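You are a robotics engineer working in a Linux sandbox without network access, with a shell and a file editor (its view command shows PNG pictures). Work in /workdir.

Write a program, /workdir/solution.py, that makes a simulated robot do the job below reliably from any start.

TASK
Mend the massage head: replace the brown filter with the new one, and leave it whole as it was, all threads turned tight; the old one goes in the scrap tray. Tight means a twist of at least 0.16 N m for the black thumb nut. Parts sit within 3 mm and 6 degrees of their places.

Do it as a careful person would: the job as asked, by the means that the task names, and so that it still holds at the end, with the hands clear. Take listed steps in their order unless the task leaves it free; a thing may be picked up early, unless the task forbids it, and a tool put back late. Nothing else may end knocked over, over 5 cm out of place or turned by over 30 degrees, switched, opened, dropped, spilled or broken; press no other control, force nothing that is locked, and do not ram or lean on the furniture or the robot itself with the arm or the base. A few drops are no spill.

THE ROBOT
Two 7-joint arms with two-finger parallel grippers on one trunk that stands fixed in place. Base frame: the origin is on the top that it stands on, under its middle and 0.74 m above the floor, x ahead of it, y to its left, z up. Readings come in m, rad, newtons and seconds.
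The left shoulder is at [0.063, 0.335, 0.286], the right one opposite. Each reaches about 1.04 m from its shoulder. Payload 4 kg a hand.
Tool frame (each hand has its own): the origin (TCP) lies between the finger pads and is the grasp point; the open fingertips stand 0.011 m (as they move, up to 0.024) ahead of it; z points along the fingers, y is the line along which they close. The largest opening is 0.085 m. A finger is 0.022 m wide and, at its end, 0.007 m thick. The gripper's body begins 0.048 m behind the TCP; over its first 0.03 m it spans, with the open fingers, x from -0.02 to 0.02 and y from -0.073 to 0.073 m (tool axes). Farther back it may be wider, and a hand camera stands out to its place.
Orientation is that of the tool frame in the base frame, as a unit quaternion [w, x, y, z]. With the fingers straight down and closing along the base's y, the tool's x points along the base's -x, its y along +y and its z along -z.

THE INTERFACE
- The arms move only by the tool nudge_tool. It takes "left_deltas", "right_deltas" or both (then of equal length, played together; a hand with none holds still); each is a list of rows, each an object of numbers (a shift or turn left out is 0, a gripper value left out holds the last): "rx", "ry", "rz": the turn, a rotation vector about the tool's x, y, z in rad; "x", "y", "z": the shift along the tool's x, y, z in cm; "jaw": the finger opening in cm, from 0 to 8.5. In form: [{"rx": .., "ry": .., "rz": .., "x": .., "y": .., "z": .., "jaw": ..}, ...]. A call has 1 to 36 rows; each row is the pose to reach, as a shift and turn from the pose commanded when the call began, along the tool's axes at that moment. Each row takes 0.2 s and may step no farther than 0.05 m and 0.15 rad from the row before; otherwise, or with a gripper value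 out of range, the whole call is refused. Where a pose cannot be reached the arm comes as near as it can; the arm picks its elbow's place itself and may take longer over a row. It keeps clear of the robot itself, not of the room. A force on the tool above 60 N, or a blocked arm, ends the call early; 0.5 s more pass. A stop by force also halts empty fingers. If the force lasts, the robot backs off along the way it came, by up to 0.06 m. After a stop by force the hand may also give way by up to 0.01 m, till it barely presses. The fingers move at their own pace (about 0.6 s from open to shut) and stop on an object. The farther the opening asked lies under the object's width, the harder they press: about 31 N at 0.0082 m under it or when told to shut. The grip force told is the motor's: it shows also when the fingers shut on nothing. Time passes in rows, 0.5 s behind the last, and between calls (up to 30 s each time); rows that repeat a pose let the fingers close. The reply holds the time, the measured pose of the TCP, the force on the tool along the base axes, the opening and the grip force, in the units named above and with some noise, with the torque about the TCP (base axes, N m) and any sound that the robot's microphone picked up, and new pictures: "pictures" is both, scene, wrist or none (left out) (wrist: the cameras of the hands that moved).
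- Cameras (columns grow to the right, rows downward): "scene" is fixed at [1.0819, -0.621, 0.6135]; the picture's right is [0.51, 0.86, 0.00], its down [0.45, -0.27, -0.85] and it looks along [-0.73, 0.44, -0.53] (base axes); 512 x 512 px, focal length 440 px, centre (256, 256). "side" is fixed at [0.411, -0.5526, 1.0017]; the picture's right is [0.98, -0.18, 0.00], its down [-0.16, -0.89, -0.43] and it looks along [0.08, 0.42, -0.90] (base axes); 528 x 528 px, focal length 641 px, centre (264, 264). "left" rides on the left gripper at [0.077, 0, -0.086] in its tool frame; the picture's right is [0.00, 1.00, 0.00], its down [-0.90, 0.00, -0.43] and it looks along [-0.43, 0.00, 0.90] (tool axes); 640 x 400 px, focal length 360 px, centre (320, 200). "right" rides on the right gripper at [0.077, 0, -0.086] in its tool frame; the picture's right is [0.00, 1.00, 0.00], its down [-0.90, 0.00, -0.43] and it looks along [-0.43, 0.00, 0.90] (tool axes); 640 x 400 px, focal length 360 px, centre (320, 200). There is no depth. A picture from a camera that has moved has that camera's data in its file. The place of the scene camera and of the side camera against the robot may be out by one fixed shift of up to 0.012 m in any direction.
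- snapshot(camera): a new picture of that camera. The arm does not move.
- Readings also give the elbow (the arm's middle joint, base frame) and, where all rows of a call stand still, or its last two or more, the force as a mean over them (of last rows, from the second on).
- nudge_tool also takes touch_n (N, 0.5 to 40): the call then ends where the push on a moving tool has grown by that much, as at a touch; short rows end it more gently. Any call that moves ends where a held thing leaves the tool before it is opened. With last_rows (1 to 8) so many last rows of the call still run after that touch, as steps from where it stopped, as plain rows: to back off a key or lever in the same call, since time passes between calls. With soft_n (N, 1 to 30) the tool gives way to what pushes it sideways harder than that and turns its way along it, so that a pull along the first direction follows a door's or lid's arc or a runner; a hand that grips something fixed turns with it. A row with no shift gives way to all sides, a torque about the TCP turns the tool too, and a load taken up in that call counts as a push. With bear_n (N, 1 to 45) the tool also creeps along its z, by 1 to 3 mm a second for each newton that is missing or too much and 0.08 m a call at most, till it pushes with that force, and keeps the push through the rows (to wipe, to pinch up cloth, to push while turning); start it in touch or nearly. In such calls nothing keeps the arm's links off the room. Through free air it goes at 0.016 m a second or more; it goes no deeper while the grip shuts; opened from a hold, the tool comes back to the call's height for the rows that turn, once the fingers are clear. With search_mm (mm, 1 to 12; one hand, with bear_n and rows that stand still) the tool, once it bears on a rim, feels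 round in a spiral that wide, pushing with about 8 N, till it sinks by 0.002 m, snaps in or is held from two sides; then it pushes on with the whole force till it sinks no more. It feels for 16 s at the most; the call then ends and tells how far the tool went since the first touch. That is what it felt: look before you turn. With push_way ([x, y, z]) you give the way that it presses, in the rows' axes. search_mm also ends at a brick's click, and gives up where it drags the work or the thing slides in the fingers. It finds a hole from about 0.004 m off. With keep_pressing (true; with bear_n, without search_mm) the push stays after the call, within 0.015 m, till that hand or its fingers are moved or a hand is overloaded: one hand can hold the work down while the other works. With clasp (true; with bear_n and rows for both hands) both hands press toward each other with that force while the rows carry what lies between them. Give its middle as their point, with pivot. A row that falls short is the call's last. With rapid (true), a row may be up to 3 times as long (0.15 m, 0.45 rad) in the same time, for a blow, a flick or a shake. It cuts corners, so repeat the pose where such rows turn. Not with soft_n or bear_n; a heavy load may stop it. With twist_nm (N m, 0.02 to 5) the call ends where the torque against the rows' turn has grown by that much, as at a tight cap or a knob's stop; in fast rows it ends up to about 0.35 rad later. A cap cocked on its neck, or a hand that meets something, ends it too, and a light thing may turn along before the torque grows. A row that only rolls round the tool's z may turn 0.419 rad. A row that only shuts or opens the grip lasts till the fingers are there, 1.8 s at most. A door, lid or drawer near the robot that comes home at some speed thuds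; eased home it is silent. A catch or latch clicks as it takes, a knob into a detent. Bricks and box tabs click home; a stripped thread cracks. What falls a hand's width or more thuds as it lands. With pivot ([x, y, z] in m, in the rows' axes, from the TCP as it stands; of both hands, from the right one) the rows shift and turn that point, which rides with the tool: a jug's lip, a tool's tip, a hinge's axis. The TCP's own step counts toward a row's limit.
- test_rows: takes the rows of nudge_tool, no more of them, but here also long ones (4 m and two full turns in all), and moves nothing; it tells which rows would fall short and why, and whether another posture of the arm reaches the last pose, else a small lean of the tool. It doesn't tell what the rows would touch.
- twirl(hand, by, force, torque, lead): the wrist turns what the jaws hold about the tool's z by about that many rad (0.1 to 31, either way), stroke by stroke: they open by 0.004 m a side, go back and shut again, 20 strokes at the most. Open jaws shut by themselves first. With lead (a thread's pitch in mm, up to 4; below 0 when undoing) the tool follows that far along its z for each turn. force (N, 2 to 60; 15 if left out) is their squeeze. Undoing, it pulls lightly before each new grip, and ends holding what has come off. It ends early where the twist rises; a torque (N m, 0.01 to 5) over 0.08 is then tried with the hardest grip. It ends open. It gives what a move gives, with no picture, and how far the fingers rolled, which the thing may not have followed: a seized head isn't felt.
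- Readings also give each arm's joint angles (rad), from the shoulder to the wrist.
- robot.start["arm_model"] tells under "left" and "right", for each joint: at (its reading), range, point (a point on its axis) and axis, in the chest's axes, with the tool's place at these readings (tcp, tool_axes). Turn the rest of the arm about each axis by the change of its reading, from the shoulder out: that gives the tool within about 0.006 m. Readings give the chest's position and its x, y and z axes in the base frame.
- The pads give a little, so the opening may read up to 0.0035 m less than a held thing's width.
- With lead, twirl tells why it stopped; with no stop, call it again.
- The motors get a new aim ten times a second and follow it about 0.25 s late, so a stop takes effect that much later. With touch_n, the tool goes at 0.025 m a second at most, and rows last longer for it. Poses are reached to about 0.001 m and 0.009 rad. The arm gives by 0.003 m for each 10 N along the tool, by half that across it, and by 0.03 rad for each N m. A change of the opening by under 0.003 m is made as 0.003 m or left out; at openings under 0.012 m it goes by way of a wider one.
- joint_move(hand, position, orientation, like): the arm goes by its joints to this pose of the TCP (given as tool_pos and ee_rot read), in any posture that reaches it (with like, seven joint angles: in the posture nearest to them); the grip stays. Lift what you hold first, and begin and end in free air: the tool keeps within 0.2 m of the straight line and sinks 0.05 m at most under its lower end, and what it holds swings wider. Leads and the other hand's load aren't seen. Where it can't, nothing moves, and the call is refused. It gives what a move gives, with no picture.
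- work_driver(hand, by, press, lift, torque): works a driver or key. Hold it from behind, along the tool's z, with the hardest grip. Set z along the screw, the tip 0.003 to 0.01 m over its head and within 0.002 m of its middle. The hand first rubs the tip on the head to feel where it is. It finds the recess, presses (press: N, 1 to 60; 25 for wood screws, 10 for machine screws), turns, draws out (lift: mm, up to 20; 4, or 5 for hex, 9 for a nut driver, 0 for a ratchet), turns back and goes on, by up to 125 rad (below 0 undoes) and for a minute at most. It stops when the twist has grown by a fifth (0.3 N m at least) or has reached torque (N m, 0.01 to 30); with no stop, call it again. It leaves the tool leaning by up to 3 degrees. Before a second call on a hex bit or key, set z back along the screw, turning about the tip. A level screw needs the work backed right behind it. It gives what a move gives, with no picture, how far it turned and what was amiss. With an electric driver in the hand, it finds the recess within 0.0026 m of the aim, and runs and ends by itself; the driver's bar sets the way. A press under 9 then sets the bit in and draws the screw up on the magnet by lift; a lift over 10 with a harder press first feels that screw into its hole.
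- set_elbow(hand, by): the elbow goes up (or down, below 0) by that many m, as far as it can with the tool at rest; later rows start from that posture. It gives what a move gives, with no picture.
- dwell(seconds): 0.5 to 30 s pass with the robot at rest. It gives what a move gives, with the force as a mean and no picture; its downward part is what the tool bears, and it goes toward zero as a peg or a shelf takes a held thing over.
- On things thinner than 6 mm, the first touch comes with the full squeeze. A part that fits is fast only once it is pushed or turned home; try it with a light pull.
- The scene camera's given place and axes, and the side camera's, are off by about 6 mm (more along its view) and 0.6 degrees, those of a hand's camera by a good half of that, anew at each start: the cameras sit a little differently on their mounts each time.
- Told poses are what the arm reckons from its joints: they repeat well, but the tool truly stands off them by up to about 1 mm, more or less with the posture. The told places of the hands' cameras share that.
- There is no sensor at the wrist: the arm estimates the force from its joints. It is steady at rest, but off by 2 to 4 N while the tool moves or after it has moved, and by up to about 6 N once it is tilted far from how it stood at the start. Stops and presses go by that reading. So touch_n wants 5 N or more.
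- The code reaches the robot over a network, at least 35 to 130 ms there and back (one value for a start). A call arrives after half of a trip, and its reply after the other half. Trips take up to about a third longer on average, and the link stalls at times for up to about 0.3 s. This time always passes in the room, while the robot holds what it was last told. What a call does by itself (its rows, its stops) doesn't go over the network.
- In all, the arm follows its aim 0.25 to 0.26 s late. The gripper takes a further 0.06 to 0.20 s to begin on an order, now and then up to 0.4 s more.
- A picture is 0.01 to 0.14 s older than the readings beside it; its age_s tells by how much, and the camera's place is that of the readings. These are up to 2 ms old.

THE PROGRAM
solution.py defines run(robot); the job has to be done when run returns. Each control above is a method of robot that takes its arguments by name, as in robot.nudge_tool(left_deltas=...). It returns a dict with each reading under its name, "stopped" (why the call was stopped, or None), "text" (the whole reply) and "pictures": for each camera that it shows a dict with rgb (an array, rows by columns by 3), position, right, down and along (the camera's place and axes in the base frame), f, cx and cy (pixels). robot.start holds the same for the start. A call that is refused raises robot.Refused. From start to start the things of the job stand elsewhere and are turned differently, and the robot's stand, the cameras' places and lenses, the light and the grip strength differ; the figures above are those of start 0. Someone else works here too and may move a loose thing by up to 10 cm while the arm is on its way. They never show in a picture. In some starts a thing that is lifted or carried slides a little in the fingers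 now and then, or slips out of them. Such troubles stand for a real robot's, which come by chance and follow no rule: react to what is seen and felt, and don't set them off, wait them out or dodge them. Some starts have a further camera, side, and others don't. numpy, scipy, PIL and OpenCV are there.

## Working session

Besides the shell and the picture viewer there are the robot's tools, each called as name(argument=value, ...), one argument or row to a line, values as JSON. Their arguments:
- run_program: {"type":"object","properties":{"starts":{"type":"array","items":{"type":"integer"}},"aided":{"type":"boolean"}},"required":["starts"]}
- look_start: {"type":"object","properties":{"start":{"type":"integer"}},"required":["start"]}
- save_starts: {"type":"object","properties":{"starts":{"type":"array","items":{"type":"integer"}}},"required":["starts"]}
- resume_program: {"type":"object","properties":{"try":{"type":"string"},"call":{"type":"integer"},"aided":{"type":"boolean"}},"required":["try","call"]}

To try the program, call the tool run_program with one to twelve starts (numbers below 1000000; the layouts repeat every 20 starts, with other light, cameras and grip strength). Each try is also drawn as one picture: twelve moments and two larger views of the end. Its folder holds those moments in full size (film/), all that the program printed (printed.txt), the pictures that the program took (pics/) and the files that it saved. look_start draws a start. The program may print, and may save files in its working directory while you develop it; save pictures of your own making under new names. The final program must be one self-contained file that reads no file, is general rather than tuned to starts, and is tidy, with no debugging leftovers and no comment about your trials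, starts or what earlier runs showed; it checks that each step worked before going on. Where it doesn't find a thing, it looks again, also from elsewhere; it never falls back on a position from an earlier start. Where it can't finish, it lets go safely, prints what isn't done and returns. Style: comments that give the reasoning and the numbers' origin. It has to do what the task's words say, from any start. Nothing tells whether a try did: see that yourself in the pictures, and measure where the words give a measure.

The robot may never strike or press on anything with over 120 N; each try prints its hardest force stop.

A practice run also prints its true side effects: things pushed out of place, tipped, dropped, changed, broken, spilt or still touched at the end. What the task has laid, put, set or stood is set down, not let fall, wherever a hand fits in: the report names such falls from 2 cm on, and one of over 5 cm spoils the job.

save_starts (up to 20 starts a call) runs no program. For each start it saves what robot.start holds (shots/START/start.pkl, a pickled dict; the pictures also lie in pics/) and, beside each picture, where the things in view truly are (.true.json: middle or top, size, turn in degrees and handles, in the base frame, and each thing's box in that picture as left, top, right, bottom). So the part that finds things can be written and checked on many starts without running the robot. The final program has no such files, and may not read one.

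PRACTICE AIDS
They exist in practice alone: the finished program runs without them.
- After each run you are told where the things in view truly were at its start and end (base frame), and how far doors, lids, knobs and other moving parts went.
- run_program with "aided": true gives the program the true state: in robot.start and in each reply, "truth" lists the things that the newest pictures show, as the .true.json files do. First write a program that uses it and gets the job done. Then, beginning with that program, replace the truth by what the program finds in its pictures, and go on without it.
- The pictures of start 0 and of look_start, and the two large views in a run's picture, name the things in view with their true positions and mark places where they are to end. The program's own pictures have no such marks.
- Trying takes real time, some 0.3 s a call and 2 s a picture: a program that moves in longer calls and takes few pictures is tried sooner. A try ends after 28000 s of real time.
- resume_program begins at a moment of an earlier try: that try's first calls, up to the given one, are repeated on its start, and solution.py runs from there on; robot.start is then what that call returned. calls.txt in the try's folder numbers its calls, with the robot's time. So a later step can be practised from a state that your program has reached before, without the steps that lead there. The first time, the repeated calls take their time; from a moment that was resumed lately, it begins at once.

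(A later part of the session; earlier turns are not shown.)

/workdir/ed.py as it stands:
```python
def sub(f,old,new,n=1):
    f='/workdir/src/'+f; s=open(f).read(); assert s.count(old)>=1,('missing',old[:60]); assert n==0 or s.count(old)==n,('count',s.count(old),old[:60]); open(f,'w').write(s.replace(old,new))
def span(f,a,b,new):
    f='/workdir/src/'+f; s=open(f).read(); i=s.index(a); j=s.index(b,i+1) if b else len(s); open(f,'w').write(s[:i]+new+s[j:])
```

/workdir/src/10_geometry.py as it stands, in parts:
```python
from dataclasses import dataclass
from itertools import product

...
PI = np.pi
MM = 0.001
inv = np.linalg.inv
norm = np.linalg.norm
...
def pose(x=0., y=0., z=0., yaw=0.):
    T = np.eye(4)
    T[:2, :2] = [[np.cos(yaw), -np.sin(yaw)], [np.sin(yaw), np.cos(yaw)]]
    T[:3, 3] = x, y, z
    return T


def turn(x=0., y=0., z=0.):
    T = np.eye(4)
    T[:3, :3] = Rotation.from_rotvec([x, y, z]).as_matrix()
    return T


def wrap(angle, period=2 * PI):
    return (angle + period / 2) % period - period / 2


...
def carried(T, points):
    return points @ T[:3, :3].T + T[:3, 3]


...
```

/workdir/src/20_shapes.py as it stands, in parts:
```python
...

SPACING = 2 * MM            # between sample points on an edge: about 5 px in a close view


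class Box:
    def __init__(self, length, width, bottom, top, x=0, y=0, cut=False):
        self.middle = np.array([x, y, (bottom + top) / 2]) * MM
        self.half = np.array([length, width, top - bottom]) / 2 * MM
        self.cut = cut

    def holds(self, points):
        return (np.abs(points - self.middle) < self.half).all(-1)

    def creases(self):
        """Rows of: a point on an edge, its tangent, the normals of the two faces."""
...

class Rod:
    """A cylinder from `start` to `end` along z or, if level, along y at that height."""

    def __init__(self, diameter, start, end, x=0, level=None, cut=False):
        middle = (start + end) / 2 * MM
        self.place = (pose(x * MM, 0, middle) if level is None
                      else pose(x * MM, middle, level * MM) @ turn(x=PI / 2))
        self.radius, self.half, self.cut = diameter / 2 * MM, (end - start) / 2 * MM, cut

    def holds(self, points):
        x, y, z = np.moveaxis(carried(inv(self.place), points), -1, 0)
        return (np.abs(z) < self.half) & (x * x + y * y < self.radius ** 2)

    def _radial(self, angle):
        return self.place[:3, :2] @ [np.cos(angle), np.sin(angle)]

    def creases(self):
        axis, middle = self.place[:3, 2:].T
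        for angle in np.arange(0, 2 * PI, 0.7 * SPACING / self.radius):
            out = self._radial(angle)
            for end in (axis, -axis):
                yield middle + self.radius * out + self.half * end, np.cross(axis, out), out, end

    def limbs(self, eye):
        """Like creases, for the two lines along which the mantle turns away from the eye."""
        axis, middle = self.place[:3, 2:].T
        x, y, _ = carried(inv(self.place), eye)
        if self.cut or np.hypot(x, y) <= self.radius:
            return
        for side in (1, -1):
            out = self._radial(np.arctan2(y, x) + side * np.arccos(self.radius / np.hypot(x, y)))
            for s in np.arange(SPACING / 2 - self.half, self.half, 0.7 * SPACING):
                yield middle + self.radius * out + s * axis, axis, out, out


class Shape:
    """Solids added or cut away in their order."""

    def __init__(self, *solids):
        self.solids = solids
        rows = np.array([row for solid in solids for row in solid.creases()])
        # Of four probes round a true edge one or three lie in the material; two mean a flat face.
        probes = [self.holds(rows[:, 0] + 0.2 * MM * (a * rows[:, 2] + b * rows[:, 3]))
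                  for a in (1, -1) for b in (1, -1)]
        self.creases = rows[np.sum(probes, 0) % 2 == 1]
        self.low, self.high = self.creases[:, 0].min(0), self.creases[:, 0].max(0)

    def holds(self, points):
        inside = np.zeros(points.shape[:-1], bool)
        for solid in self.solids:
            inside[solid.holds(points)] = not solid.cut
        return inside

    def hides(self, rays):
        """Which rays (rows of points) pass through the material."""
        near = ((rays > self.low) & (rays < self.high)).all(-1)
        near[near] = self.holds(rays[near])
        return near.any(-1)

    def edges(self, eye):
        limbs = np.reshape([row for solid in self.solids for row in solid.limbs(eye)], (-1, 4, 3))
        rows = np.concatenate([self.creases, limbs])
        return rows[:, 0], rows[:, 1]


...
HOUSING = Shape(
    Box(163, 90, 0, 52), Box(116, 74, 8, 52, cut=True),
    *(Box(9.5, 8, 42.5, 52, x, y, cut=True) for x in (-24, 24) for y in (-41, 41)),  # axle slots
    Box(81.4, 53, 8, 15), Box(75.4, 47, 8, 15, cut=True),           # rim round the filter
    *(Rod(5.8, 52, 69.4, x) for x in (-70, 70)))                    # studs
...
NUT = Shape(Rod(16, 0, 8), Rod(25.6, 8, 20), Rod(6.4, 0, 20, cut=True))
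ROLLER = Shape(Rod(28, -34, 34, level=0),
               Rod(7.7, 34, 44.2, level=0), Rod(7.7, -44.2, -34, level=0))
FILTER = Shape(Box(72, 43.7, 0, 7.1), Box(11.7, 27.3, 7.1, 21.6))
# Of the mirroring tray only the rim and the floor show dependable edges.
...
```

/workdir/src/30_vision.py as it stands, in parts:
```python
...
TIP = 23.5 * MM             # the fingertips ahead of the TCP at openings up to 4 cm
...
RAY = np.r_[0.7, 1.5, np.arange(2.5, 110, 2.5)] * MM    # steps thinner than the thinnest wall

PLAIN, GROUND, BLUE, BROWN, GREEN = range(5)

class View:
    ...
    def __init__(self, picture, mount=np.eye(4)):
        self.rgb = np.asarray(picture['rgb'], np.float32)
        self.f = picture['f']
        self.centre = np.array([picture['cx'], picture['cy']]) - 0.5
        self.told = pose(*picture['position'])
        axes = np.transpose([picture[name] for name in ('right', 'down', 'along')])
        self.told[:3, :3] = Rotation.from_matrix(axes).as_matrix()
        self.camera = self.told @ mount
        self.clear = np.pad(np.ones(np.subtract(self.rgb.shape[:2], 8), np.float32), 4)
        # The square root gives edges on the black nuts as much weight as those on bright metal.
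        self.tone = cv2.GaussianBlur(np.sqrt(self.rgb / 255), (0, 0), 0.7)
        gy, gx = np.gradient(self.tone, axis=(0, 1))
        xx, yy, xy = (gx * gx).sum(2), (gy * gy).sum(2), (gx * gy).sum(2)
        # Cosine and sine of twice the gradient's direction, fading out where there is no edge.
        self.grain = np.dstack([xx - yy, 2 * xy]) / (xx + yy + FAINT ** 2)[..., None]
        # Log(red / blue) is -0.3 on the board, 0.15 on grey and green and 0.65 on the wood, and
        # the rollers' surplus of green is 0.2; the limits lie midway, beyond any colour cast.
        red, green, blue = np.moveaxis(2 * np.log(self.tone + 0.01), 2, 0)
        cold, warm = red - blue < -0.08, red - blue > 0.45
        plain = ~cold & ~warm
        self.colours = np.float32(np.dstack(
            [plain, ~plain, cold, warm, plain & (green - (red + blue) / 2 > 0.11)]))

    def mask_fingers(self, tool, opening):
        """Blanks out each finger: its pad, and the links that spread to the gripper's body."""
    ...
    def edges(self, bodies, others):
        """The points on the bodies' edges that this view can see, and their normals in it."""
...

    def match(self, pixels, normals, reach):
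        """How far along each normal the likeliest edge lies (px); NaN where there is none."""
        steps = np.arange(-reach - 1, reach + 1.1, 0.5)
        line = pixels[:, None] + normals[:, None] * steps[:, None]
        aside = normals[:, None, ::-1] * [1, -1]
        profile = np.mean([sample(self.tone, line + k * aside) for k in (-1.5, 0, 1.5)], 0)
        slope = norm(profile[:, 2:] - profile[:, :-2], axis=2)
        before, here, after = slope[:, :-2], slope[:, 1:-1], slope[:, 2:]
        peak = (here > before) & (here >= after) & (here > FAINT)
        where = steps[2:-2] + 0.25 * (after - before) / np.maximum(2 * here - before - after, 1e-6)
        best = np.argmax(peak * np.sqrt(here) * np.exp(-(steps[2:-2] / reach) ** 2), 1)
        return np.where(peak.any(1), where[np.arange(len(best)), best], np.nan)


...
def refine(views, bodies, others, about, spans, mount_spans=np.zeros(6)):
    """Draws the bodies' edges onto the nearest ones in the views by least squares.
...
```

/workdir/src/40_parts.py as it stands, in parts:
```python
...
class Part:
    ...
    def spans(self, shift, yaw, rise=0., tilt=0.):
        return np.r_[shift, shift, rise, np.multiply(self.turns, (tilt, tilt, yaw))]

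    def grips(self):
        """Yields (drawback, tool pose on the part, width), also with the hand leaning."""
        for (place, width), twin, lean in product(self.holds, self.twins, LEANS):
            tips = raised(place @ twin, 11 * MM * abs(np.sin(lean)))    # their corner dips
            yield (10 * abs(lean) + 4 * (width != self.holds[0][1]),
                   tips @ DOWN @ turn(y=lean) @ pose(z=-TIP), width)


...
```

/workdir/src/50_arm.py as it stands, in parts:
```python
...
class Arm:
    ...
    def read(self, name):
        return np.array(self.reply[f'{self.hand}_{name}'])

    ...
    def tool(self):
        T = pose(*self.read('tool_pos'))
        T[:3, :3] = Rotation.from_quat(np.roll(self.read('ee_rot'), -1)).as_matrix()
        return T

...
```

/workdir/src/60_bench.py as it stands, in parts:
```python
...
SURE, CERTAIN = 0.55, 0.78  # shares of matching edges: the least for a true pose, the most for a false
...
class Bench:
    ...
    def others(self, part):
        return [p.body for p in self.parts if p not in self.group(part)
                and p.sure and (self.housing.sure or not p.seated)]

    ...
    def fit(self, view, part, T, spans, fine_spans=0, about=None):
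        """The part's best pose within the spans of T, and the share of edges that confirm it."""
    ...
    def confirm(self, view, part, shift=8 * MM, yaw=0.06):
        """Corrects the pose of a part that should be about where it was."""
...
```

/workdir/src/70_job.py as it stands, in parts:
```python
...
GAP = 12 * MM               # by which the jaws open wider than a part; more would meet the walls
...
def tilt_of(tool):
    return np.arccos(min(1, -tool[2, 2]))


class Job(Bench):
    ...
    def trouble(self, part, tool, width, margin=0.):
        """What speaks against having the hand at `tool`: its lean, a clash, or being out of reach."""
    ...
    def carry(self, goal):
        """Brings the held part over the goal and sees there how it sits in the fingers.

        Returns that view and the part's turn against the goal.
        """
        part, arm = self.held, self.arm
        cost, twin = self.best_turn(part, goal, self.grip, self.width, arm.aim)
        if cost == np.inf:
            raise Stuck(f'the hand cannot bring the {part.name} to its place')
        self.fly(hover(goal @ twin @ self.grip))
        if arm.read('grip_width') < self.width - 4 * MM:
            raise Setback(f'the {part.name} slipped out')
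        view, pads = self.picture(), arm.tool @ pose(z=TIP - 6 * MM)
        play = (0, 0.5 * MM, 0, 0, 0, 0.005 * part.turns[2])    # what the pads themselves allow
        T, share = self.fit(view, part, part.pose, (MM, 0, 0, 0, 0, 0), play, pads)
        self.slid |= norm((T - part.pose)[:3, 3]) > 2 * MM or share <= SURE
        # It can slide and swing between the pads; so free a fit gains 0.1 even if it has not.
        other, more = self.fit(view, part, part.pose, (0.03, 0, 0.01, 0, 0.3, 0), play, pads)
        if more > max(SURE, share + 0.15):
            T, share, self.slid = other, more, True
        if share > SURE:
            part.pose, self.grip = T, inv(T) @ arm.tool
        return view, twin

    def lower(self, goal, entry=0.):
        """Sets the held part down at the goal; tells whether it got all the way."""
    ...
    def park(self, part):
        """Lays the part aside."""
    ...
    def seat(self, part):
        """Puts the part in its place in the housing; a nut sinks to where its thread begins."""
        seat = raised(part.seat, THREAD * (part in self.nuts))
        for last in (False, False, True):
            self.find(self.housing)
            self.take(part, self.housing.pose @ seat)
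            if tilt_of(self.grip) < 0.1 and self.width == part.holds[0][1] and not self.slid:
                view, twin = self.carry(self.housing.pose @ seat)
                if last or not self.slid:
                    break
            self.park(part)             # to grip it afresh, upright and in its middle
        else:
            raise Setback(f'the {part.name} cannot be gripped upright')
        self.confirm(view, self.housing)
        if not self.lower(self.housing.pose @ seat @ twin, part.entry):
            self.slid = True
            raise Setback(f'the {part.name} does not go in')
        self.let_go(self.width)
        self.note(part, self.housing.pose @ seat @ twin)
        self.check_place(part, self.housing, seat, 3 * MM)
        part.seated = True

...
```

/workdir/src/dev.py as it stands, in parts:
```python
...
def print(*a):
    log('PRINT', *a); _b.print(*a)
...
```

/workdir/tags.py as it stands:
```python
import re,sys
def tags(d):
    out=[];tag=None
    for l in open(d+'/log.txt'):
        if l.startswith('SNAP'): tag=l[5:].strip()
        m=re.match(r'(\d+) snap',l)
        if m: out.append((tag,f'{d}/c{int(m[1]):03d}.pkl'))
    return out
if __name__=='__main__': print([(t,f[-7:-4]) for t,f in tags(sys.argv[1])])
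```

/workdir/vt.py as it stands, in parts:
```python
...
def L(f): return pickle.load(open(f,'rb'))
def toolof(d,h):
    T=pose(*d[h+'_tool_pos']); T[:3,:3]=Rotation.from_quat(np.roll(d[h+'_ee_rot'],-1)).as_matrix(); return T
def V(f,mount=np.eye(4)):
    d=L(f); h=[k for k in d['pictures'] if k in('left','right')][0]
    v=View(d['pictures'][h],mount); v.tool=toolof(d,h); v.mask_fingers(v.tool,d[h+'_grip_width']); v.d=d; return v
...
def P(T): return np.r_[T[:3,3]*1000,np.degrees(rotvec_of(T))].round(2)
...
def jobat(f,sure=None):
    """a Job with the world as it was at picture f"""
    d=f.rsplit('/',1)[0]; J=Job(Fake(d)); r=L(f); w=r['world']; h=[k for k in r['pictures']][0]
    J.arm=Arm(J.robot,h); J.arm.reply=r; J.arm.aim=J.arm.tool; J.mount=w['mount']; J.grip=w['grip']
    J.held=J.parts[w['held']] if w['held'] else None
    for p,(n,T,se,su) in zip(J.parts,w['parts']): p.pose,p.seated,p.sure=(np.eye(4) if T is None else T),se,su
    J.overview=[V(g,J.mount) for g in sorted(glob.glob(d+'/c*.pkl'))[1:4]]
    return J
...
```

```bash
cd /workdir && cat > tmp/t.py <<'EOF'
from vt import *
J=jobat('runs/018_start58/c190.pkl'); p=J.new; goal=J.housing.pose@p.seat
cost,grip,w=next(p.grips()); tool=goal@grip; oth=J.others
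for q in J.parts:
    J.others=lambda part:[q.body] if q is not p else []
    print(q.name,q.sure,q.seated,P(q.pose),J.trouble(p,tool,w))
EOF
./py tmp/t.py; ./ll runs/018_start53 160 178 100 | grep -v "^>>"; ./ll runs/018_start53 199 207 100| grep -v "^>>"; ./ll runs/018_start53 284 292 100| grep -v "^>>"
```

```text
board True False [ 568.28 -201.33    0.      0.      0.     -1.45] 0.0
massage head True False [ 579.07 -226.61    8.      0.      0.    175.01] 30.0
scrap tray True False [ 756.9  -164.95    8.      0.      0.     -1.21] 0.0
thumb nut True False [ 629.82 -146.85    8.     -0.      0.   -121.62] 0.0
thumb nut True False [ 536.56 -140.78    8.     -0.     -0.   -121.12] 0.0
frame True False [ 395.16 -264.63    8.     -0.      0.    178.29] 0.0
roller True False [ 469.4  -150.61   22.     -0.      0.    178.93] 0.0
roller True False [ 709.6  -265.66   22.      0.      0.    178.43] 0.0
brown filter True False [ 756.67 -165.     12.      0.22   -0.18   -1.59] 0.0
new filter True False [ 398.52 -116.29    8.     -0.     -0.    178.4 ] 0.0
160 417.0 2 p [0.2805 -0.0041 0.0722] F [-0.1 0.4 1.1] Mz -0.01 w 0.0245 0.1 j7 -1.26
161 419.2 8 6 p [0.281 -0.0035 0.0418] F [-0.6 0.1 0.5] Mz -0.04 w 0.0245 0.0 j7 -1.25
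162 420.2 1 p [0.2809 -0.0037 0.042] F [-0.6 0.4 0.6] Mz -0.12 w 0.0121 44.2 j7 -1.25
163 421.2 2 p [0.2806 -0.0033 0.0476] F [0.0 -0.7 -0.3] Mz -0.1 w 0.0121 43.5 j7 -1.25
164 422.4 3 p [0.281 -0.004 0.0624] F [0.8 -0.6 -1.9] Mz -0.01 w 0.0121 43.8 j7 -1.26
165 424.0 5 p [0.2811 -0.0038 0.135] F [0.6 -1.3 -0.4] Mz -0.11 w 0.0121 44.0 j7 -1.27
166 426.9 11 p [0.3911 0.1317 0.135] F [0.3 -2.2 -0.2] Mz -0.01 w 0.0121 43.6 j7 0.24
 FIT new filter [390.6 132.7 101 38.4 0.1] 0.59 moved [0.2 1.1 0 0.3 0.]
 FIT new filter [392.1 130.8 100.2 37.7 0.4] 0.83 moved [0.2 -1.3 -0.8 -0.4 0.5]
<< slid True
<< spot [312.2 265.8 0 36.3 0.]
168 430.3 10 p [0.3101 0.2673 0.1348] F [1.1 -1.8 -0.6] Mz 0.05 w 0.0121 43.0 j7 0.63
 FIT new filter [310.6 266.5 100 36.3 0.1] 0.48 moved [-0.3 0.6 -0 0.1 0.]
 FIT new filter [310.6 266.6 94.6 36.2 2.5] 0.96 moved [-0.3 0.8 -5.4 -0 2.6]
<< slid True
170 432.4 3 p [0.308 0.2723 0.1355] F [1.1 -1.3 -0.4] Mz -0.11 w 0.0121 43.2 j7 0.73
171 433.4 2 p [0.3088 0.2691 0.0699] F [0.8 0.1 1.0] Mz 0.0 w 0.0121 44.0 j7 0.62
172 436.0 10 6 p [0.3105 0.2677 0.0397] F [0.0 -0.2 2.3] Mz 0.05 w 0.0121 44.0 j7 0.6 stopped in row
<< lower True
173 437.0 1 p [0.3105 0.2677 0.0396] F [-0.1 -0.1 1.9] Mz 0.05 w 0.0236 0.1 j7 0.6
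174 438.8 6 p [0.3078 0.2725 0.1354] F [0.1 -1.0 -0.6] Mz 0.05 w 0.0236 0.2 j7 0.72
 FIT new filter [311.6 264.5 0 36.1 0.] 0.81 moved [-1.1 -0.7 0 0 0.]
176 440.3 3 p [0.3121 0.2651 0.135] F [-0.2 1.0 0.1] Mz -0.01 w 0.0236 0.0 j7 0.61
 FIT new filter [311.9 264.8 0 36.3 0.] 0.92 moved [0.4 0.1 0 0.1 0.]
178 441.7 3 p [0.3121 0.2662 0.1351] F [-0.2 0.0 0.5] Mz 0.11 w 0.0236 0.1 j7 0.61
199 472.4 1 p [0.4431 0.2477 0.0381] F [0.3 -0.4 1.4] Mz -0.11 w 0.0276 43.6 j7 0.51
200 473.5 2 p [0.443 0.2477 0.0441] F [-0.5 1.1 -2.5] Mz -0.12 w 0.0276 43.4 j7 0.52
201 474.7 3 p [0.4434 0.2471 0.0575] F [-0.5 -0.5 -1.9] Mz -0.22 w 0.0276 43.5 j7 0.52
202 476.3 5 p [0.4432 0.247 0.1362] F [0.5 -1.0 -1.3] Mz -0.09 w 0.0276 43.4 j7 0.58
203 478.9 10 p [0.3713 0.1158 0.1348] F [0.4 0.9 0.0] Mz -0.03 w 0.0276 43.8 j7 0.15
 FIT roller [371.4 116 118.7 37.8 0.3] 0.63 moved [0.2 -0.1 -0 -0.1 0.]
 FIT roller [370.1 118 115.4 37.9 2.7] 0.8 moved [0.4 2.3 -3.3 0 2.4]
<< slid True
205 482.3 10 p [0.4423 0.2492 0.135] F [-0.2 -2.0 -1.6] Mz -0.1 w 0.0276 43.9 j7 0.6
 FIT roller [441.7 250.2 115.5 35.8 0.7] 0.85 moved [-0.4 -0.6 0 -0.5 0.]
 FIT roller [441.9 250 116 35.9 0.7] 0.84 moved [-0.3 -0.9 0.5 -0.4 0.]
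<< slid True
207 484.2 3 p [0.4425 0.2502 0.1356] F [-0.5 -1.5 -0.6] Mz -0.05 w 0.0276 44.1 j7 0.61
284 594.8 14 p [0.3833 0.021 0.1353] F [0.2 -0.3 -0.2] Mz -0.18 w 0.0381 0.1 j7 -0.01
 FIT thumb nut [383.1 20.2 8 36.4 0.] 0.98 moved [-0.1 -0 0 0 0.]
286 596.2 3 p [0.3833 0.021 0.1356] F [0.3 -0.4 -0.2] Mz -0.18 w 0.0381 0.0 j7 -0.01
287 601.8 25 6 p [0.3836 0.0208 0.0369] F [-0.8 -0.1 1.0] Mz -0.03 w 0.0375 0.1 j7 -0.06
288 602.8 1 p [0.3834 0.0207 0.038] F [-0.3 -0.3 0.0] Mz -0.01 w 0.0 35.7 j7 -0.06
289 604.0 1 p [0.3834 0.0208 0.038] F [-0.3 -0.4 0.0] Mz -0.01 w 0.0381 0.2 j7 -0.06
290 605.8 6 p [0.3832 0.021 0.1354] F [0.8 -1.5 -1.0] Mz -0.12 w 0.0381 0.0 j7 -0.01
PRINT Trying again: the fingers missed the thumb nut.
291 608.1 5 p [0.4189 -0.0133 0.214] F [-0.5 -0.3 0.2] Mz -0.12 w 0.0853 0.2 j7 -0.11
 FIT thumb nut [322.5 25 -5.8 -0 0.] 0.85 moved [-3.1 2.3 -13.8 -0 0.]
<< detect True [322.5 25 8 0 0.]
```

```bash
cd /workdir && cat > tmp/t.py <<'EOF'
from vt import *
J=jobat('runs/018_start58/c190.pkl'); p=J.new; goal=J.housing.pose@p.seat
cost,grip,width=next(p.grips()); tool=goal@grip
outline = [(11, 0, 23), (11, 7, 23), (7, 11, 10), (14, 19, -15), (12, 30, -20),(20, 48, -48)]
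points = carried(tool, MM * np.array([(a * x, b * (y + (width + GAP) / 2 / MM), z) for x, y, z in outline for a in (-1, 0, 1) for b in (-1, 1)]))
rays = carried(inv(J.housing.pose),points[:, None] - RAY[:, None] * tool[:3, 2])
print((rays[HOUSING.holds(rays)]*1000)[:5],P(p.seat))
def inhand(r):
  for f in sorted(glob.glob(f'runs/{r}/c*.pkl'))[1:]:
    d=L(f); w=d['world']
    if w['held']:
        n=w['parts'][w['held']][0]; h=list(d['pictures'])[0]; tool=toolof(d,h); T=tool@inv(w['grip'])
        c=[t for t in d['truth'] if n in t['name'] and 'centre' in t]
        t=min(c,key=lambda t:norm(T[:3,3]-t['centre'])) if c else None
        mid={'thumb nut':.010,'frame':.009,'roller':0}.get(n,.011)
        if t:
            e=(carried(inv(tool),np.array(t['centre']))-carried(inv(tool)@T,np.array([0,0,mid]))).round(4)*1000
            if norm(e)>1.4: print(f[5:],n,e,t['tilt'])
for r in ('018_start53','018_start47','018_start58','018_start44'): inhand(r)
EOF
./py tmp/t.py
```

```text
[[-12. -11.  52.]
 [ 12. -11.  52.]
 [-12.   0.  52.]
 [ 12.   0.  52.]
 [-12.  11.  52.]] [0. 0. 8. 0. 0. 0.]
018_start53/c047.pkl thumb nut [1.2 1.1 0.1] 1
018_start53/c081.pkl thumb nut [2.8 0.8 0.3] 1
018_start53/c097.pkl frame [-0.1  2.  -0.1] 0
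018_start53/c112.pkl roller [ 1.5  0.2 -0. ] 10
018_start53/c128.pkl roller [ 1.4  0.8 -0.1] 9
018_start53/c167.pkl new filter [3.3 0.2 0. ] 1
018_start53/c169.pkl new filter [1.3 0.1 5. ] 1
018_start53/c206.pkl roller [ 3.3  0.6 -3.4] 8
018_start53/c258.pkl roller [1.7 0.4 0.2] 6
018_start53/c276.pkl frame [0.5 2.1 0.2] 0
018_start53/c307.pkl thumb nut [ 1.2 -0.7 -0.2] 0
018_start53/c358.pkl thumb nut [1.3 0.9 0.5] 0
018_start58/c047.pkl thumb nut [ 2.5 -0.2  0.2] 0
018_start58/c081.pkl thumb nut [-1.4 -0.3 -0.8] 0
018_start58/c096.pkl frame [ 1.1 -1.  -0. ] 0
018_start58/c201.pkl new filter [ 1.3 -0.6 -0.6] 0
018_start58/c303.pkl new filter [ 1.5  0.3 -0.3] 0
018_start58/c320.pkl new filter [ 1.5 -0.2  0.2] 0
```

```bash
cd /workdir && cat > tmp/e.py <<'EOF'
from ed import *
sub('20_shapes.py','''        self.half = np.array([length, width, top - bottom]) / 2 * MM
''','''        self.half = np.array([length, width, top - bottom]) / 2 * MM + OVERCUT * cut
''')
sub('20_shapes.py','''about 5 px in a close view
''','''about 5 px in a close view
OVERCUT = 1e-6              # so that rounding leaves no skin over a cut that ends flush
''')
span('20_shapes.py','class Rod:','    def holds(self, points):\n        x, y, z','''class Rod:
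    """A cylinder from `start` to `end` along z or, if level, along y at that height.

    Rounded ends show their edge `blunt` inside the mantle.
    """

    def __init__(self, diameter, start, end, x=0, level=None, blunt=0, cut=False):
        middle = (start + end) / 2 * MM
        self.place = (pose(x * MM, 0, middle) if level is None
                      else pose(x * MM, middle, level * MM) @ turn(x=PI / 2))
        self.mantle, self.radius = diameter / 2 * MM, (diameter / 2 - blunt) * MM
        self.half, self.cut = (end - start) / 2 * MM + OVERCUT * cut, cut

''')
span('20_shapes.py','        if self.cut or np.hypot','\n\nclass Shape','''        if self.cut or np.hypot(x, y) <= self.mantle:
            return
        for side in (1, -1):
            out = self._radial(np.arctan2(y, x) + side * np.arccos(self.mantle / np.hypot(x, y)))
            for s in np.arange(SPACING / 2 - self.half, self.half, 0.7 * SPACING):
                yield middle + self.mantle * out + s * axis, axis, out, out
''')
span('70_job.py','''            if tilt_of(self.grip) < 0.1 and''','''        self.confirm(view, self.housing)
        if not self.lower(self.housing''','''            upright = tilt_of(self.grip) < 0.1 and self.width == part.holds[0][1]
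            if last or upright and not self.slid:
                view, twin = self.carry(self.housing.pose @ seat)
                if last or not self.slid:
                    break
            self.park(part)             # to grip it afresh, upright and in its middle
''')
EOF
./py tmp/e.py; cat > tmp/t.py <<'EOF'
from vt import *
S=[]
for r in ('016_start45','017_start42','018_start53','018_start44','018_start58'):
  prev=None
  for f in sorted(glob.glob(f'runs/{r}/c*.pkl'))[9:]:
    h=L(f)['world']['held']
    if h in(6,7) and prev!=h: J=jobat(f); S.append((J,V(f,J.mount)))
    prev=h
for bl,ln in eval(sys.argv[1]):
    sh=Shape(Rod(28,-ln,ln,level=0,blunt=bl),Rod(7.7,ln,44.2,level=0),Rod(7.7,-44.2,-ln,level=0)); o=[]
    for J,v in S:
        part=J.held; part.shape=sh; part.pose=v.tool@inv(J.grip); pads=v.tool@pose(z=TIP-6*MM)
        play = (0, 0.5 * MM, 0, 0, 0, 0.005)
        T,s=J.fit(v, part, part.pose, (MM, 0, 0, 0, 0, 0), play, pads)
        O,b=J.fit(v, part, part.pose, (0.012, 0, 0.01, 0, 0.1, 0), play, pads)
        o.append((s,b-s,norm((O-T)[:3,3])*1000))
    o=np.array(o); print(bl,ln,len(o),'share',o[:,0].min().round(2),o[:,0].mean().round(2),'gain',o[:,1].max().round(2),o[:,1].mean().round(2),'shift',o[:,2].mean().round(1))
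EOF
(./py tmp/t.py "[(0,34),(.4,34),(.7,34)]" > tmp/da.txt & ./py tmp/t.py "[(1,34),(.5,34.3),(.8,34.3)]" > tmp/db.txt; wait); cat tmp/da.txt tmp/db.txt
```

```text
0 34 23 share 0.63 0.72 gain 0.17 0.08 shift 2.6
0.4 34 23 share 0.69 0.74 gain 0.15 0.07 shift 1.3
0.7 34 23 share 0.66 0.75 gain 0.17 0.07 shift 0.6
1 34 23 share 0.64 0.73 gain 0.17 0.08 shift 0.6
0.5 34.3 23 share 0.7 0.77 gain 0.13 0.07 shift 1.7
0.8 34.3 23 share 0.71 0.78 gain 0.15 0.05 shift 0.8
```

```bash
cd /workdir && cat > tmp/e.py <<'EOF'
from ed import *
span('20_shapes.py','ROLLER = ','FILTER = ','''ROLLER = Shape(Rod(28, -34.3, 34.3, level=0, blunt=0.7),
               Rod(7.7, 34.3, 44.2, level=0), Rod(7.7, -44.2, -34.3, level=0))
''')
sub('20_shapes.py','''self.creases[:, 0].max(0)
''','''self.creases[:, 0].max(0)
        self.middle = (self.low + self.high) / 2
''')
sub('70_job.py','''        if more > max(SURE, share + 0.15):
''','''        ends = part.shape.low, part.shape.high
        if more > max(SURE, share + 0.15) and norm(carried(other - T, ends)) > 3 * MM:
''')
sub('30_vision.py','PLAIN, GROUND, BLUE, BROWN, GREEN = range(5)','PLAIN, GROUND, BLUE, BROWN, GREEN, BLACK = range(6)')
sub('30_vision.py','''        self.colours = np.float32(np.dstack(
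            [plain, ~plain, cold, warm, plain & (green - (red + blue) / 2 > 0.11)]))
''','''        self.colours = np.float32(np.dstack(
            [plain, ~plain, cold, warm, plain & (green - (red + blue) / 2 > 0.11),
             plain * np.clip(2 * (np.median(green) - green), 0, 1)]))
''')
sub('30_vision.py','''    def match(self, pixels, normals, reach):''','''    @cached_property
    def gaps(self):
        """For eight directions, how far each pixel is from an edge that runs that way."""
        edge = cv2.Canny(np.uint8(255 * self.tone), 30, 50, L2gradient=True) * self.clear > 0
        way = np.arctan2(self.grain[..., 1], self.grain[..., 0]) / 2 + PI / 2
        return np.array([cv2.distanceTransform(
            np.uint8(~edge | (np.abs(wrap(way - k * PI / 8, PI)) > PI / 9)), cv2.DIST_L2, 3)
            for k in range(8)])

    def match(self, pixels, normals, reach):''')
sub('10_geometry.py','from itertools','from functools import cached_property\nfrom itertools')
open('src/35_hunt.py','w').write('')
EOF
./py tmp/e.py; rm src/35_hunt.py; cat > tmp/e.py <<'EOF'
from ed import *
s=open('src/30_vision.py').read().rstrip('\n')+'''


def hunt(views, shape, paints, middle, reach, taken):
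    """Likely poses of a shape that may lie any way up and on anything, but not at `taken` places.

    Random poses round `middle` climb toward a better likeness in ever smaller steps, while the
    worse ones drop out. `paints` gives the colour of each of the shape's solids that has one.
    """
    rng = np.random.default_rng(len(views))
    # Its outline as seen from 300 sides, so that no ray needs to be followed later on.
    sides = Rotation.random(300, rng).apply([0, 0, 1])
    outlines = []
    for side in sides:
        points, tangents = shape.edges(shape.middle + 0.2 * side)
        seen = np.flatnonzero(~shape.hides(points[:, None] + side * RAY[:, None]))
        seen = seen[np.linspace(0, len(seen) - 1, 48).astype(int)]
        outlines.append(np.r_[points[seen], points[seen] + MM * tangents[seen]])
    cloud = rng.uniform(shape.low, shape.high, (2000, 3))
    dabs = [(point, paints[k]) for k in paints
            for point in cloud[shape.solids[k].holds(cloud) & shape.holds(cloud)][:12]]
    points, colours = map(np.array, zip(*dabs))
    outlines = np.float32([np.r_[outline, points] for outline in outlines] - shape.middle)

    def likeness(places, turns, blur):
        total = -sum(norm(places - place, axis=1) < 0.02 for place in taken)
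        for view in views:
            axes = view.camera[:3, :3].T @ turns
            local = carried(inv(view.camera), places)[:, None]
            points = outlines[np.argmin((local @ axes)[:, 0] @ sides.T, 1)]
            points = points @ np.float32(axes.swapaxes(1, 2)) + np.float32(local)
            u, v = (view.centre[k] + view.f * points[..., k] / points[..., 2] for k in (0, 1))
            way = np.arctan2(v[:, 48:96] - v[:, :48], u[:, 48:96] - u[:, :48])
            v, u = (np.clip(w + 0.5, 0, size - 1).astype(int)
                    for w, size in zip((v, u), view.clear.shape))
            gap = view.gaps[np.rint(way / PI * 8).astype(int) % 8, v[:, :48], u[:, :48]]
            near = 1 / (1 + (gap * local[..., 2] / view.f / blur) ** 2)
            # Where the view is blocked, nothing speaks for or against.
            clear = view.clear[v, u] > 0
            total = total + np.where(clear[:, :48], near, 0.3).mean(1) + 0.5 * np.where(
                clear[:, 96:], view.colours[v[:, 96:], u[:, 96:], colours], 0.5).mean(1)
        return total

    count = 30000
    places = np.c_[rng.normal(middle[:2, 3], reach / 2, (count, 2)), rng.uniform(0, 0.1, count)]
    tilts = rng.normal(size=(count, 3)) * [1, 1, 0] * rng.choice([0.1, 0.4, 2], (count, 1))
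    turns = (Rotation.from_rotvec(tilts)
             * Rotation.from_rotvec(rng.uniform(0, 2 * PI, (count, 1)) * [0, 0, 1])).as_matrix()
    lever = norm(shape.high - shape.middle)
    for count, step in ((2000, 8 * MM), (700, 5 * MM), (300, 3 * MM), (150, 2 * MM), (80, MM)):
        scores = likeness(places, turns, step)
        best = np.argsort(-scores)[:count]
        places, turns, scores = places[best], turns[best], scores[best]
        for _ in range(30):
            shifts, angles = rng.normal(0, step / 2, (2, count, 3))
            tried = places + shifts, Rotation.from_rotvec(2 * angles / lever).as_matrix() @ turns
            new = likeness(*tried, step)
            up = new > scores
            places[up], turns[up], scores[up] = tried[0][up], tried[1][up], new[up]
    for k in np.argsort(-scores):
        T = pose(*places[k])
        T[:3, :3] = turns[k]
        yield T @ pose(*-shape.middle)


'''
open('src/30_vision.py','w').write(s)
EOF
./py tmp/e.py; cat > tmp/t.py <<'EOF'
from vt import *
PA={'roller':{0:GREEN},'thumb nut':{1:BLACK},'frame':{0:PLAIN},'new filter':{0:PLAIN,1:BLUE},'brown filter':{0:BROWN,1:BLUE}}
def test(r,ns,names,off,last):
    J=jobat(f'runs/{r}/c{last:03d}.pkl'); views=[V(f'runs/{r}/c{n:03d}.pkl',J.mount) for n in ns]
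    for nm in names:
        p=[q for q in J.parts if q.name==nm][0]; t=time.time()
        taken=[carried(T,s.middle) for s,T in J.others(p) if s is p.shape]
        c=list(hunt(views,p.shape,PA[nm],pose(*off)@p.pose,.08,taken)); t=time.time()-t
        err=lambda T:(round(1000*norm(carried(T,p.shape.middle)-carried(p.pose,p.shape.middle)),1),round(np.degrees(np.arccos(min(1,abs(T[:3,1]@p.pose[:3,1]) if nm=='roller' else T[:3,2]@p.pose[:3,2])))))
        res=[]
        for T in c[:4]:
            m,s,_=refine(views,[(p.shape,T)],J.others(p),T,p.spans(.003,.1,.003,.1)); res.append((*err(m@T),round(s,2)))
        print(r,nm,round(t,1),'near',sum(err(T)[0]<4 for T in c),err(c[0]),res)
if sys.argv[1]=='a':
    test('017_start42',(12,14,18),('roller','thumb nut','frame'),(.02,.02),20)
    test('017_start42',(148,150),('new filter',),(.02,.02),152)
else:
    test('018_start53',(12,16,18),('roller','thumb nut','frame'),(-.03,.02),20)
    test('018_start47',(153,155),('new filter',),(.04,.02),157)
EOF
(./py tmp/t.py a > tmp/da.txt 2>&1 & ./py tmp/t.py b > tmp/db.txt 2>&1; wait); cat tmp/da.txt tmp/db.txt | sed 's/np.float64//g' | tail -20
```

```text
017_start42 roller 2.6 near 56 ((0.7), 2) [((0.4), 1, (0.86)), ((0.4), 1, (0.84)), ((0.5), 1, (0.81)), ((0.4), 1, (0.85))]
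017_start42 thumb nut 2.2 near 80 ((0.7), 3) [((0.4), 1, (0.91)), ((0.5), 1, (0.92)), ((0.5), 1, (0.91)), ((0.6), 1, (0.91))]
017_start42 frame 3.1 near 42 ((0.5), 1) [((0.2), 0, (0.85)), ((0.1), 0, (0.86)), ((0.2), 0, (0.85)), ((0.2), 0, (0.85))]
017_start42 new filter 1.8 near 75 ((2.4), 2) [((1.3), 2, (0.86)), ((1.4), 2, (0.89)), ((1.4), 2, (0.86)), ((1.4), 2, (0.86))]
018_start53 roller 2.6 near 79 ((1.1), 1) [((0.3), 0, (0.8)), ((0.3), 0, (0.82)), ((0.3), 0, (0.82)), ((0.3), 0, (0.82))]
018_start53 thumb nut 2.3 near 80 ((0.8), 2) [((0.2), 1, (0.9)), ((0.3), 1, (0.92)), ((0.2), 1, (0.9)), ((0.3), 2, (0.91))]
018_start53 frame 3.1 near 9 ((1.8), 0) [((0.5), 1, (0.91)), ((0.5), 0, (0.91)), ((0.4), 0, (0.91)), ((0.5), 1, (0.89))]
018_start47 new filter 1.8 near 68 ((0.8), 4) [((0.2), 0, (0.94)), ((0.3), 1, (0.86)), ((0.2), 1, (0.9)), ((0.3), 1, (0.88))]
```

```bash
cd /workdir && wc -l src/*.py && cat src/10_geometry.py src/20_shapes.py
```

```text
   63 src/10_geometry.py
  118 src/20_shapes.py
  289 src/30_vision.py
   70 src/40_parts.py
  144 src/50_arm.py
  249 src/60_bench.py
  401 src/70_job.py
   96 src/aided.py
   73 src/aided2.py
  116 src/arm0.py
   75 src/dev.py
 1694 total
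from dataclasses import dataclass
from functools import cached_property
from itertools import product

import cv2
import numpy as np
from scipy.spatial.transform import Rotation

PI = np.pi
MM = 0.001
inv = np.linalg.inv
norm = np.linalg.norm


# ---------------------------------------------------------------------------------------------
# Poses: 4 x 4 matrices in the base frame, in metres.

def pose(x=0., y=0., z=0., yaw=0.):
    T = np.eye(4)
    T[:2, :2] = [[np.cos(yaw), -np.sin(yaw)], [np.sin(yaw), np.cos(yaw)]]
    T[:3, 3] = x, y, z
    return T


def turn(x=0., y=0., z=0.):
    T = np.eye(4)
    T[:3, :3] = Rotation.from_rotvec([x, y, z]).as_matrix()
    return T


def wrap(angle, period=2 * PI):
    return (angle + period / 2) % period - period / 2


def yaw_of(T):
    """The heading of the x axis, taken from y so that a lean about y leaves it alone."""
    up = np.sign(T[2, 2])
    return np.arctan2(-up * T[0, 1], up * T[1, 1])


def rotvec_of(T):
    return Rotation.from_matrix(T[:3, :3]).as_rotvec()


def raised(T, by):
    return pose(z=by) @ T


def at_height(T, z):
    return raised(T, z - T[2, 3])


def apart(A, B):
    """The distance of two poses as seen from above."""
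    return norm(A[:2, 3] - B[:2, 3])


def carried(T, points):
    return points @ T[:3, :3].T + T[:3, 3]


DOWN = turn(x=PI)           # fingers straight down, the camera on the side of the heading


# ---------------------------------------------------------------------------------------------
# The parts as boxes and rods. Sizes are given in mm, as measured in rectified pictures.

SPACING = 2 * MM            # between sample points on an edge: about 5 px in a close view
OVERCUT = 1e-6              # so that rounding leaves no skin over a cut that ends flush


class Box:
    def __init__(self, length, width, bottom, top, x=0, y=0, cut=False):
        self.middle = np.array([x, y, (bottom + top) / 2]) * MM
        self.half = np.array([length, width, top - bottom]) / 2 * MM + OVERCUT * cut
        self.cut = cut

    def holds(self, points):
        return (np.abs(points - self.middle) < self.half).all(-1)

    def creases(self):
        """Rows of: a point on an edge, its tangent, the normals of the two faces."""
        for k in range(3):
            along, a, b = np.roll(np.eye(3), -k, 0)
            count = int(2 * self.half[k] / SPACING)
            for u, v in ((a, b), (a, -b), (-a, b), (-a, -b)):
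                for s in (2 * np.arange(count) + 1) / max(count, 1) - 1:
                    yield self.middle + self.half * (u + v + s * along), along, u, v

    def limbs(self, eye):
        return ()


class Rod:
    """A cylinder from `start` to `end` along z or, if level, along y at that height.

    Rounded ends show their edge `blunt` inside the mantle.
    """

    def __init__(self, diameter, start, end, x=0, level=None, blunt=0, cut=False):
        middle = (start + end) / 2 * MM
        self.place = (pose(x * MM, 0, middle) if level is None
                      else pose(x * MM, middle, level * MM) @ turn(x=PI / 2))
        self.mantle, self.radius = diameter / 2 * MM, (diameter / 2 - blunt) * MM
        self.half, self.cut = (end - start) / 2 * MM + OVERCUT * cut, cut

    def holds(self, points):
        x, y, z = np.moveaxis(carried(inv(self.place), points), -1, 0)
        return (np.abs(z) < self.half) & (x * x + y * y < self.radius ** 2)

    def _radial(self, angle):
        return self.place[:3, :2] @ [np.cos(angle), np.sin(angle)]

    def creases(self):
        axis, middle = self.place[:3, 2:].T
        for angle in np.arange(0, 2 * PI, 0.7 * SPACING / self.radius):
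            out = self._radial(angle)
            for end in (axis, -axis):
                yield middle + self.radius * out + self.half * end, np.cross(axis, out), out, end

    def limbs(self, eye):
        """Like creases, for the two lines along which the mantle turns away from the eye."""
        axis, middle = self.place[:3, 2:].T
        x, y, _ = carried(inv(self.place), eye)
        if self.cut or np.hypot(x, y) <= self.mantle:
            return
        for side in (1, -1):
            out = self._radial(np.arctan2(y, x) + side * np.arccos(self.mantle / np.hypot(x, y)))
            for s in np.arange(SPACING / 2 - self.half, self.half, 0.7 * SPACING):
                yield middle + self.mantle * out + s * axis, axis, out, out


class Shape:
    """Solids added or cut away in their order."""

    def __init__(self, *solids):
        self.solids = solids
        rows = np.array([row for solid in solids for row in solid.creases()])
        # Of four probes round a true edge one or three lie in the material; two mean a flat face.
        probes = [self.holds(rows[:, 0] + 0.2 * MM * (a * rows[:, 2] + b * rows[:, 3]))
                  for a in (1, -1) for b in (1, -1)]
        self.creases = rows[np.sum(probes, 0) % 2 == 1]
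        self.low, self.high = self.creases[:, 0].min(0), self.creases[:, 0].max(0)
        self.middle = (self.low + self.high) / 2

    def holds(self, points):
        inside = np.zeros(points.shape[:-1], bool)
        for solid in self.solids:
            inside[solid.holds(points)] = not solid.cut
        return inside

    def hides(self, rays):
        """Which rays (rows of points) pass through the material."""
        near = ((rays > self.low) & (rays < self.high)).all(-1)
        near[near] = self.holds(rays[near])
        return near.any(-1)

    def edges(self, eye):
        limbs = np.reshape([row for solid in self.solids for row in solid.limbs(eye)], (-1, 4, 3))
        rows = np.concatenate([self.creases, limbs])
        return rows[:, 0], rows[:, 1]


# Each origin lies in the middle of the underside, the roller's on its axle.
BOARD = Shape(Box(519, 219, 7.5, 8))                                # its blue top
HOUSING = Shape(
    Box(163, 90, 0, 52), Box(116, 74, 8, 52, cut=True),
    *(Box(9.5, 8, 42.5, 52, x, y, cut=True) for x in (-24, 24) for y in (-41, 41)),  # axle slots
    Box(81.4, 53, 8, 15), Box(75.4, 47, 8, 15, cut=True),           # rim round the filter
    *(Rod(5.8, 52, 69.4, x) for x in (-70, 70)))                    # studs
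FRAME = Shape(
    Box(164, 90, 0, 5), Box(116.4, 74.4, 0, 5, cut=True),
    *(Box(79, 7.5, 5, 17.5, y=y) for y in (-41, 41)),               # rails
    *(Rod(8, 0, 5, x, cut=True) for x in (-70, 70)))
NUT = Shape(Rod(16, 0, 8), Rod(25.6, 8, 20), Rod(6.4, 0, 20, cut=True))
ROLLER = Shape(Rod(28, -34.3, 34.3, level=0, blunt=0.7),
               Rod(7.7, 34.3, 44.2, level=0), Rod(7.7, -44.2, -34.3, level=0))
FILTER = Shape(Box(72, 43.7, 0, 7.1), Box(11.7, 27.3, 7.1, 21.6))
# Of the mirroring tray only the rim and the floor show dependable edges.
TRAY = Shape(Box(107, 83, 22, 23.5), Box(104.5, 79.5, 22, 23.5, cut=True), Box(96.5, 71, 3, 4))
```

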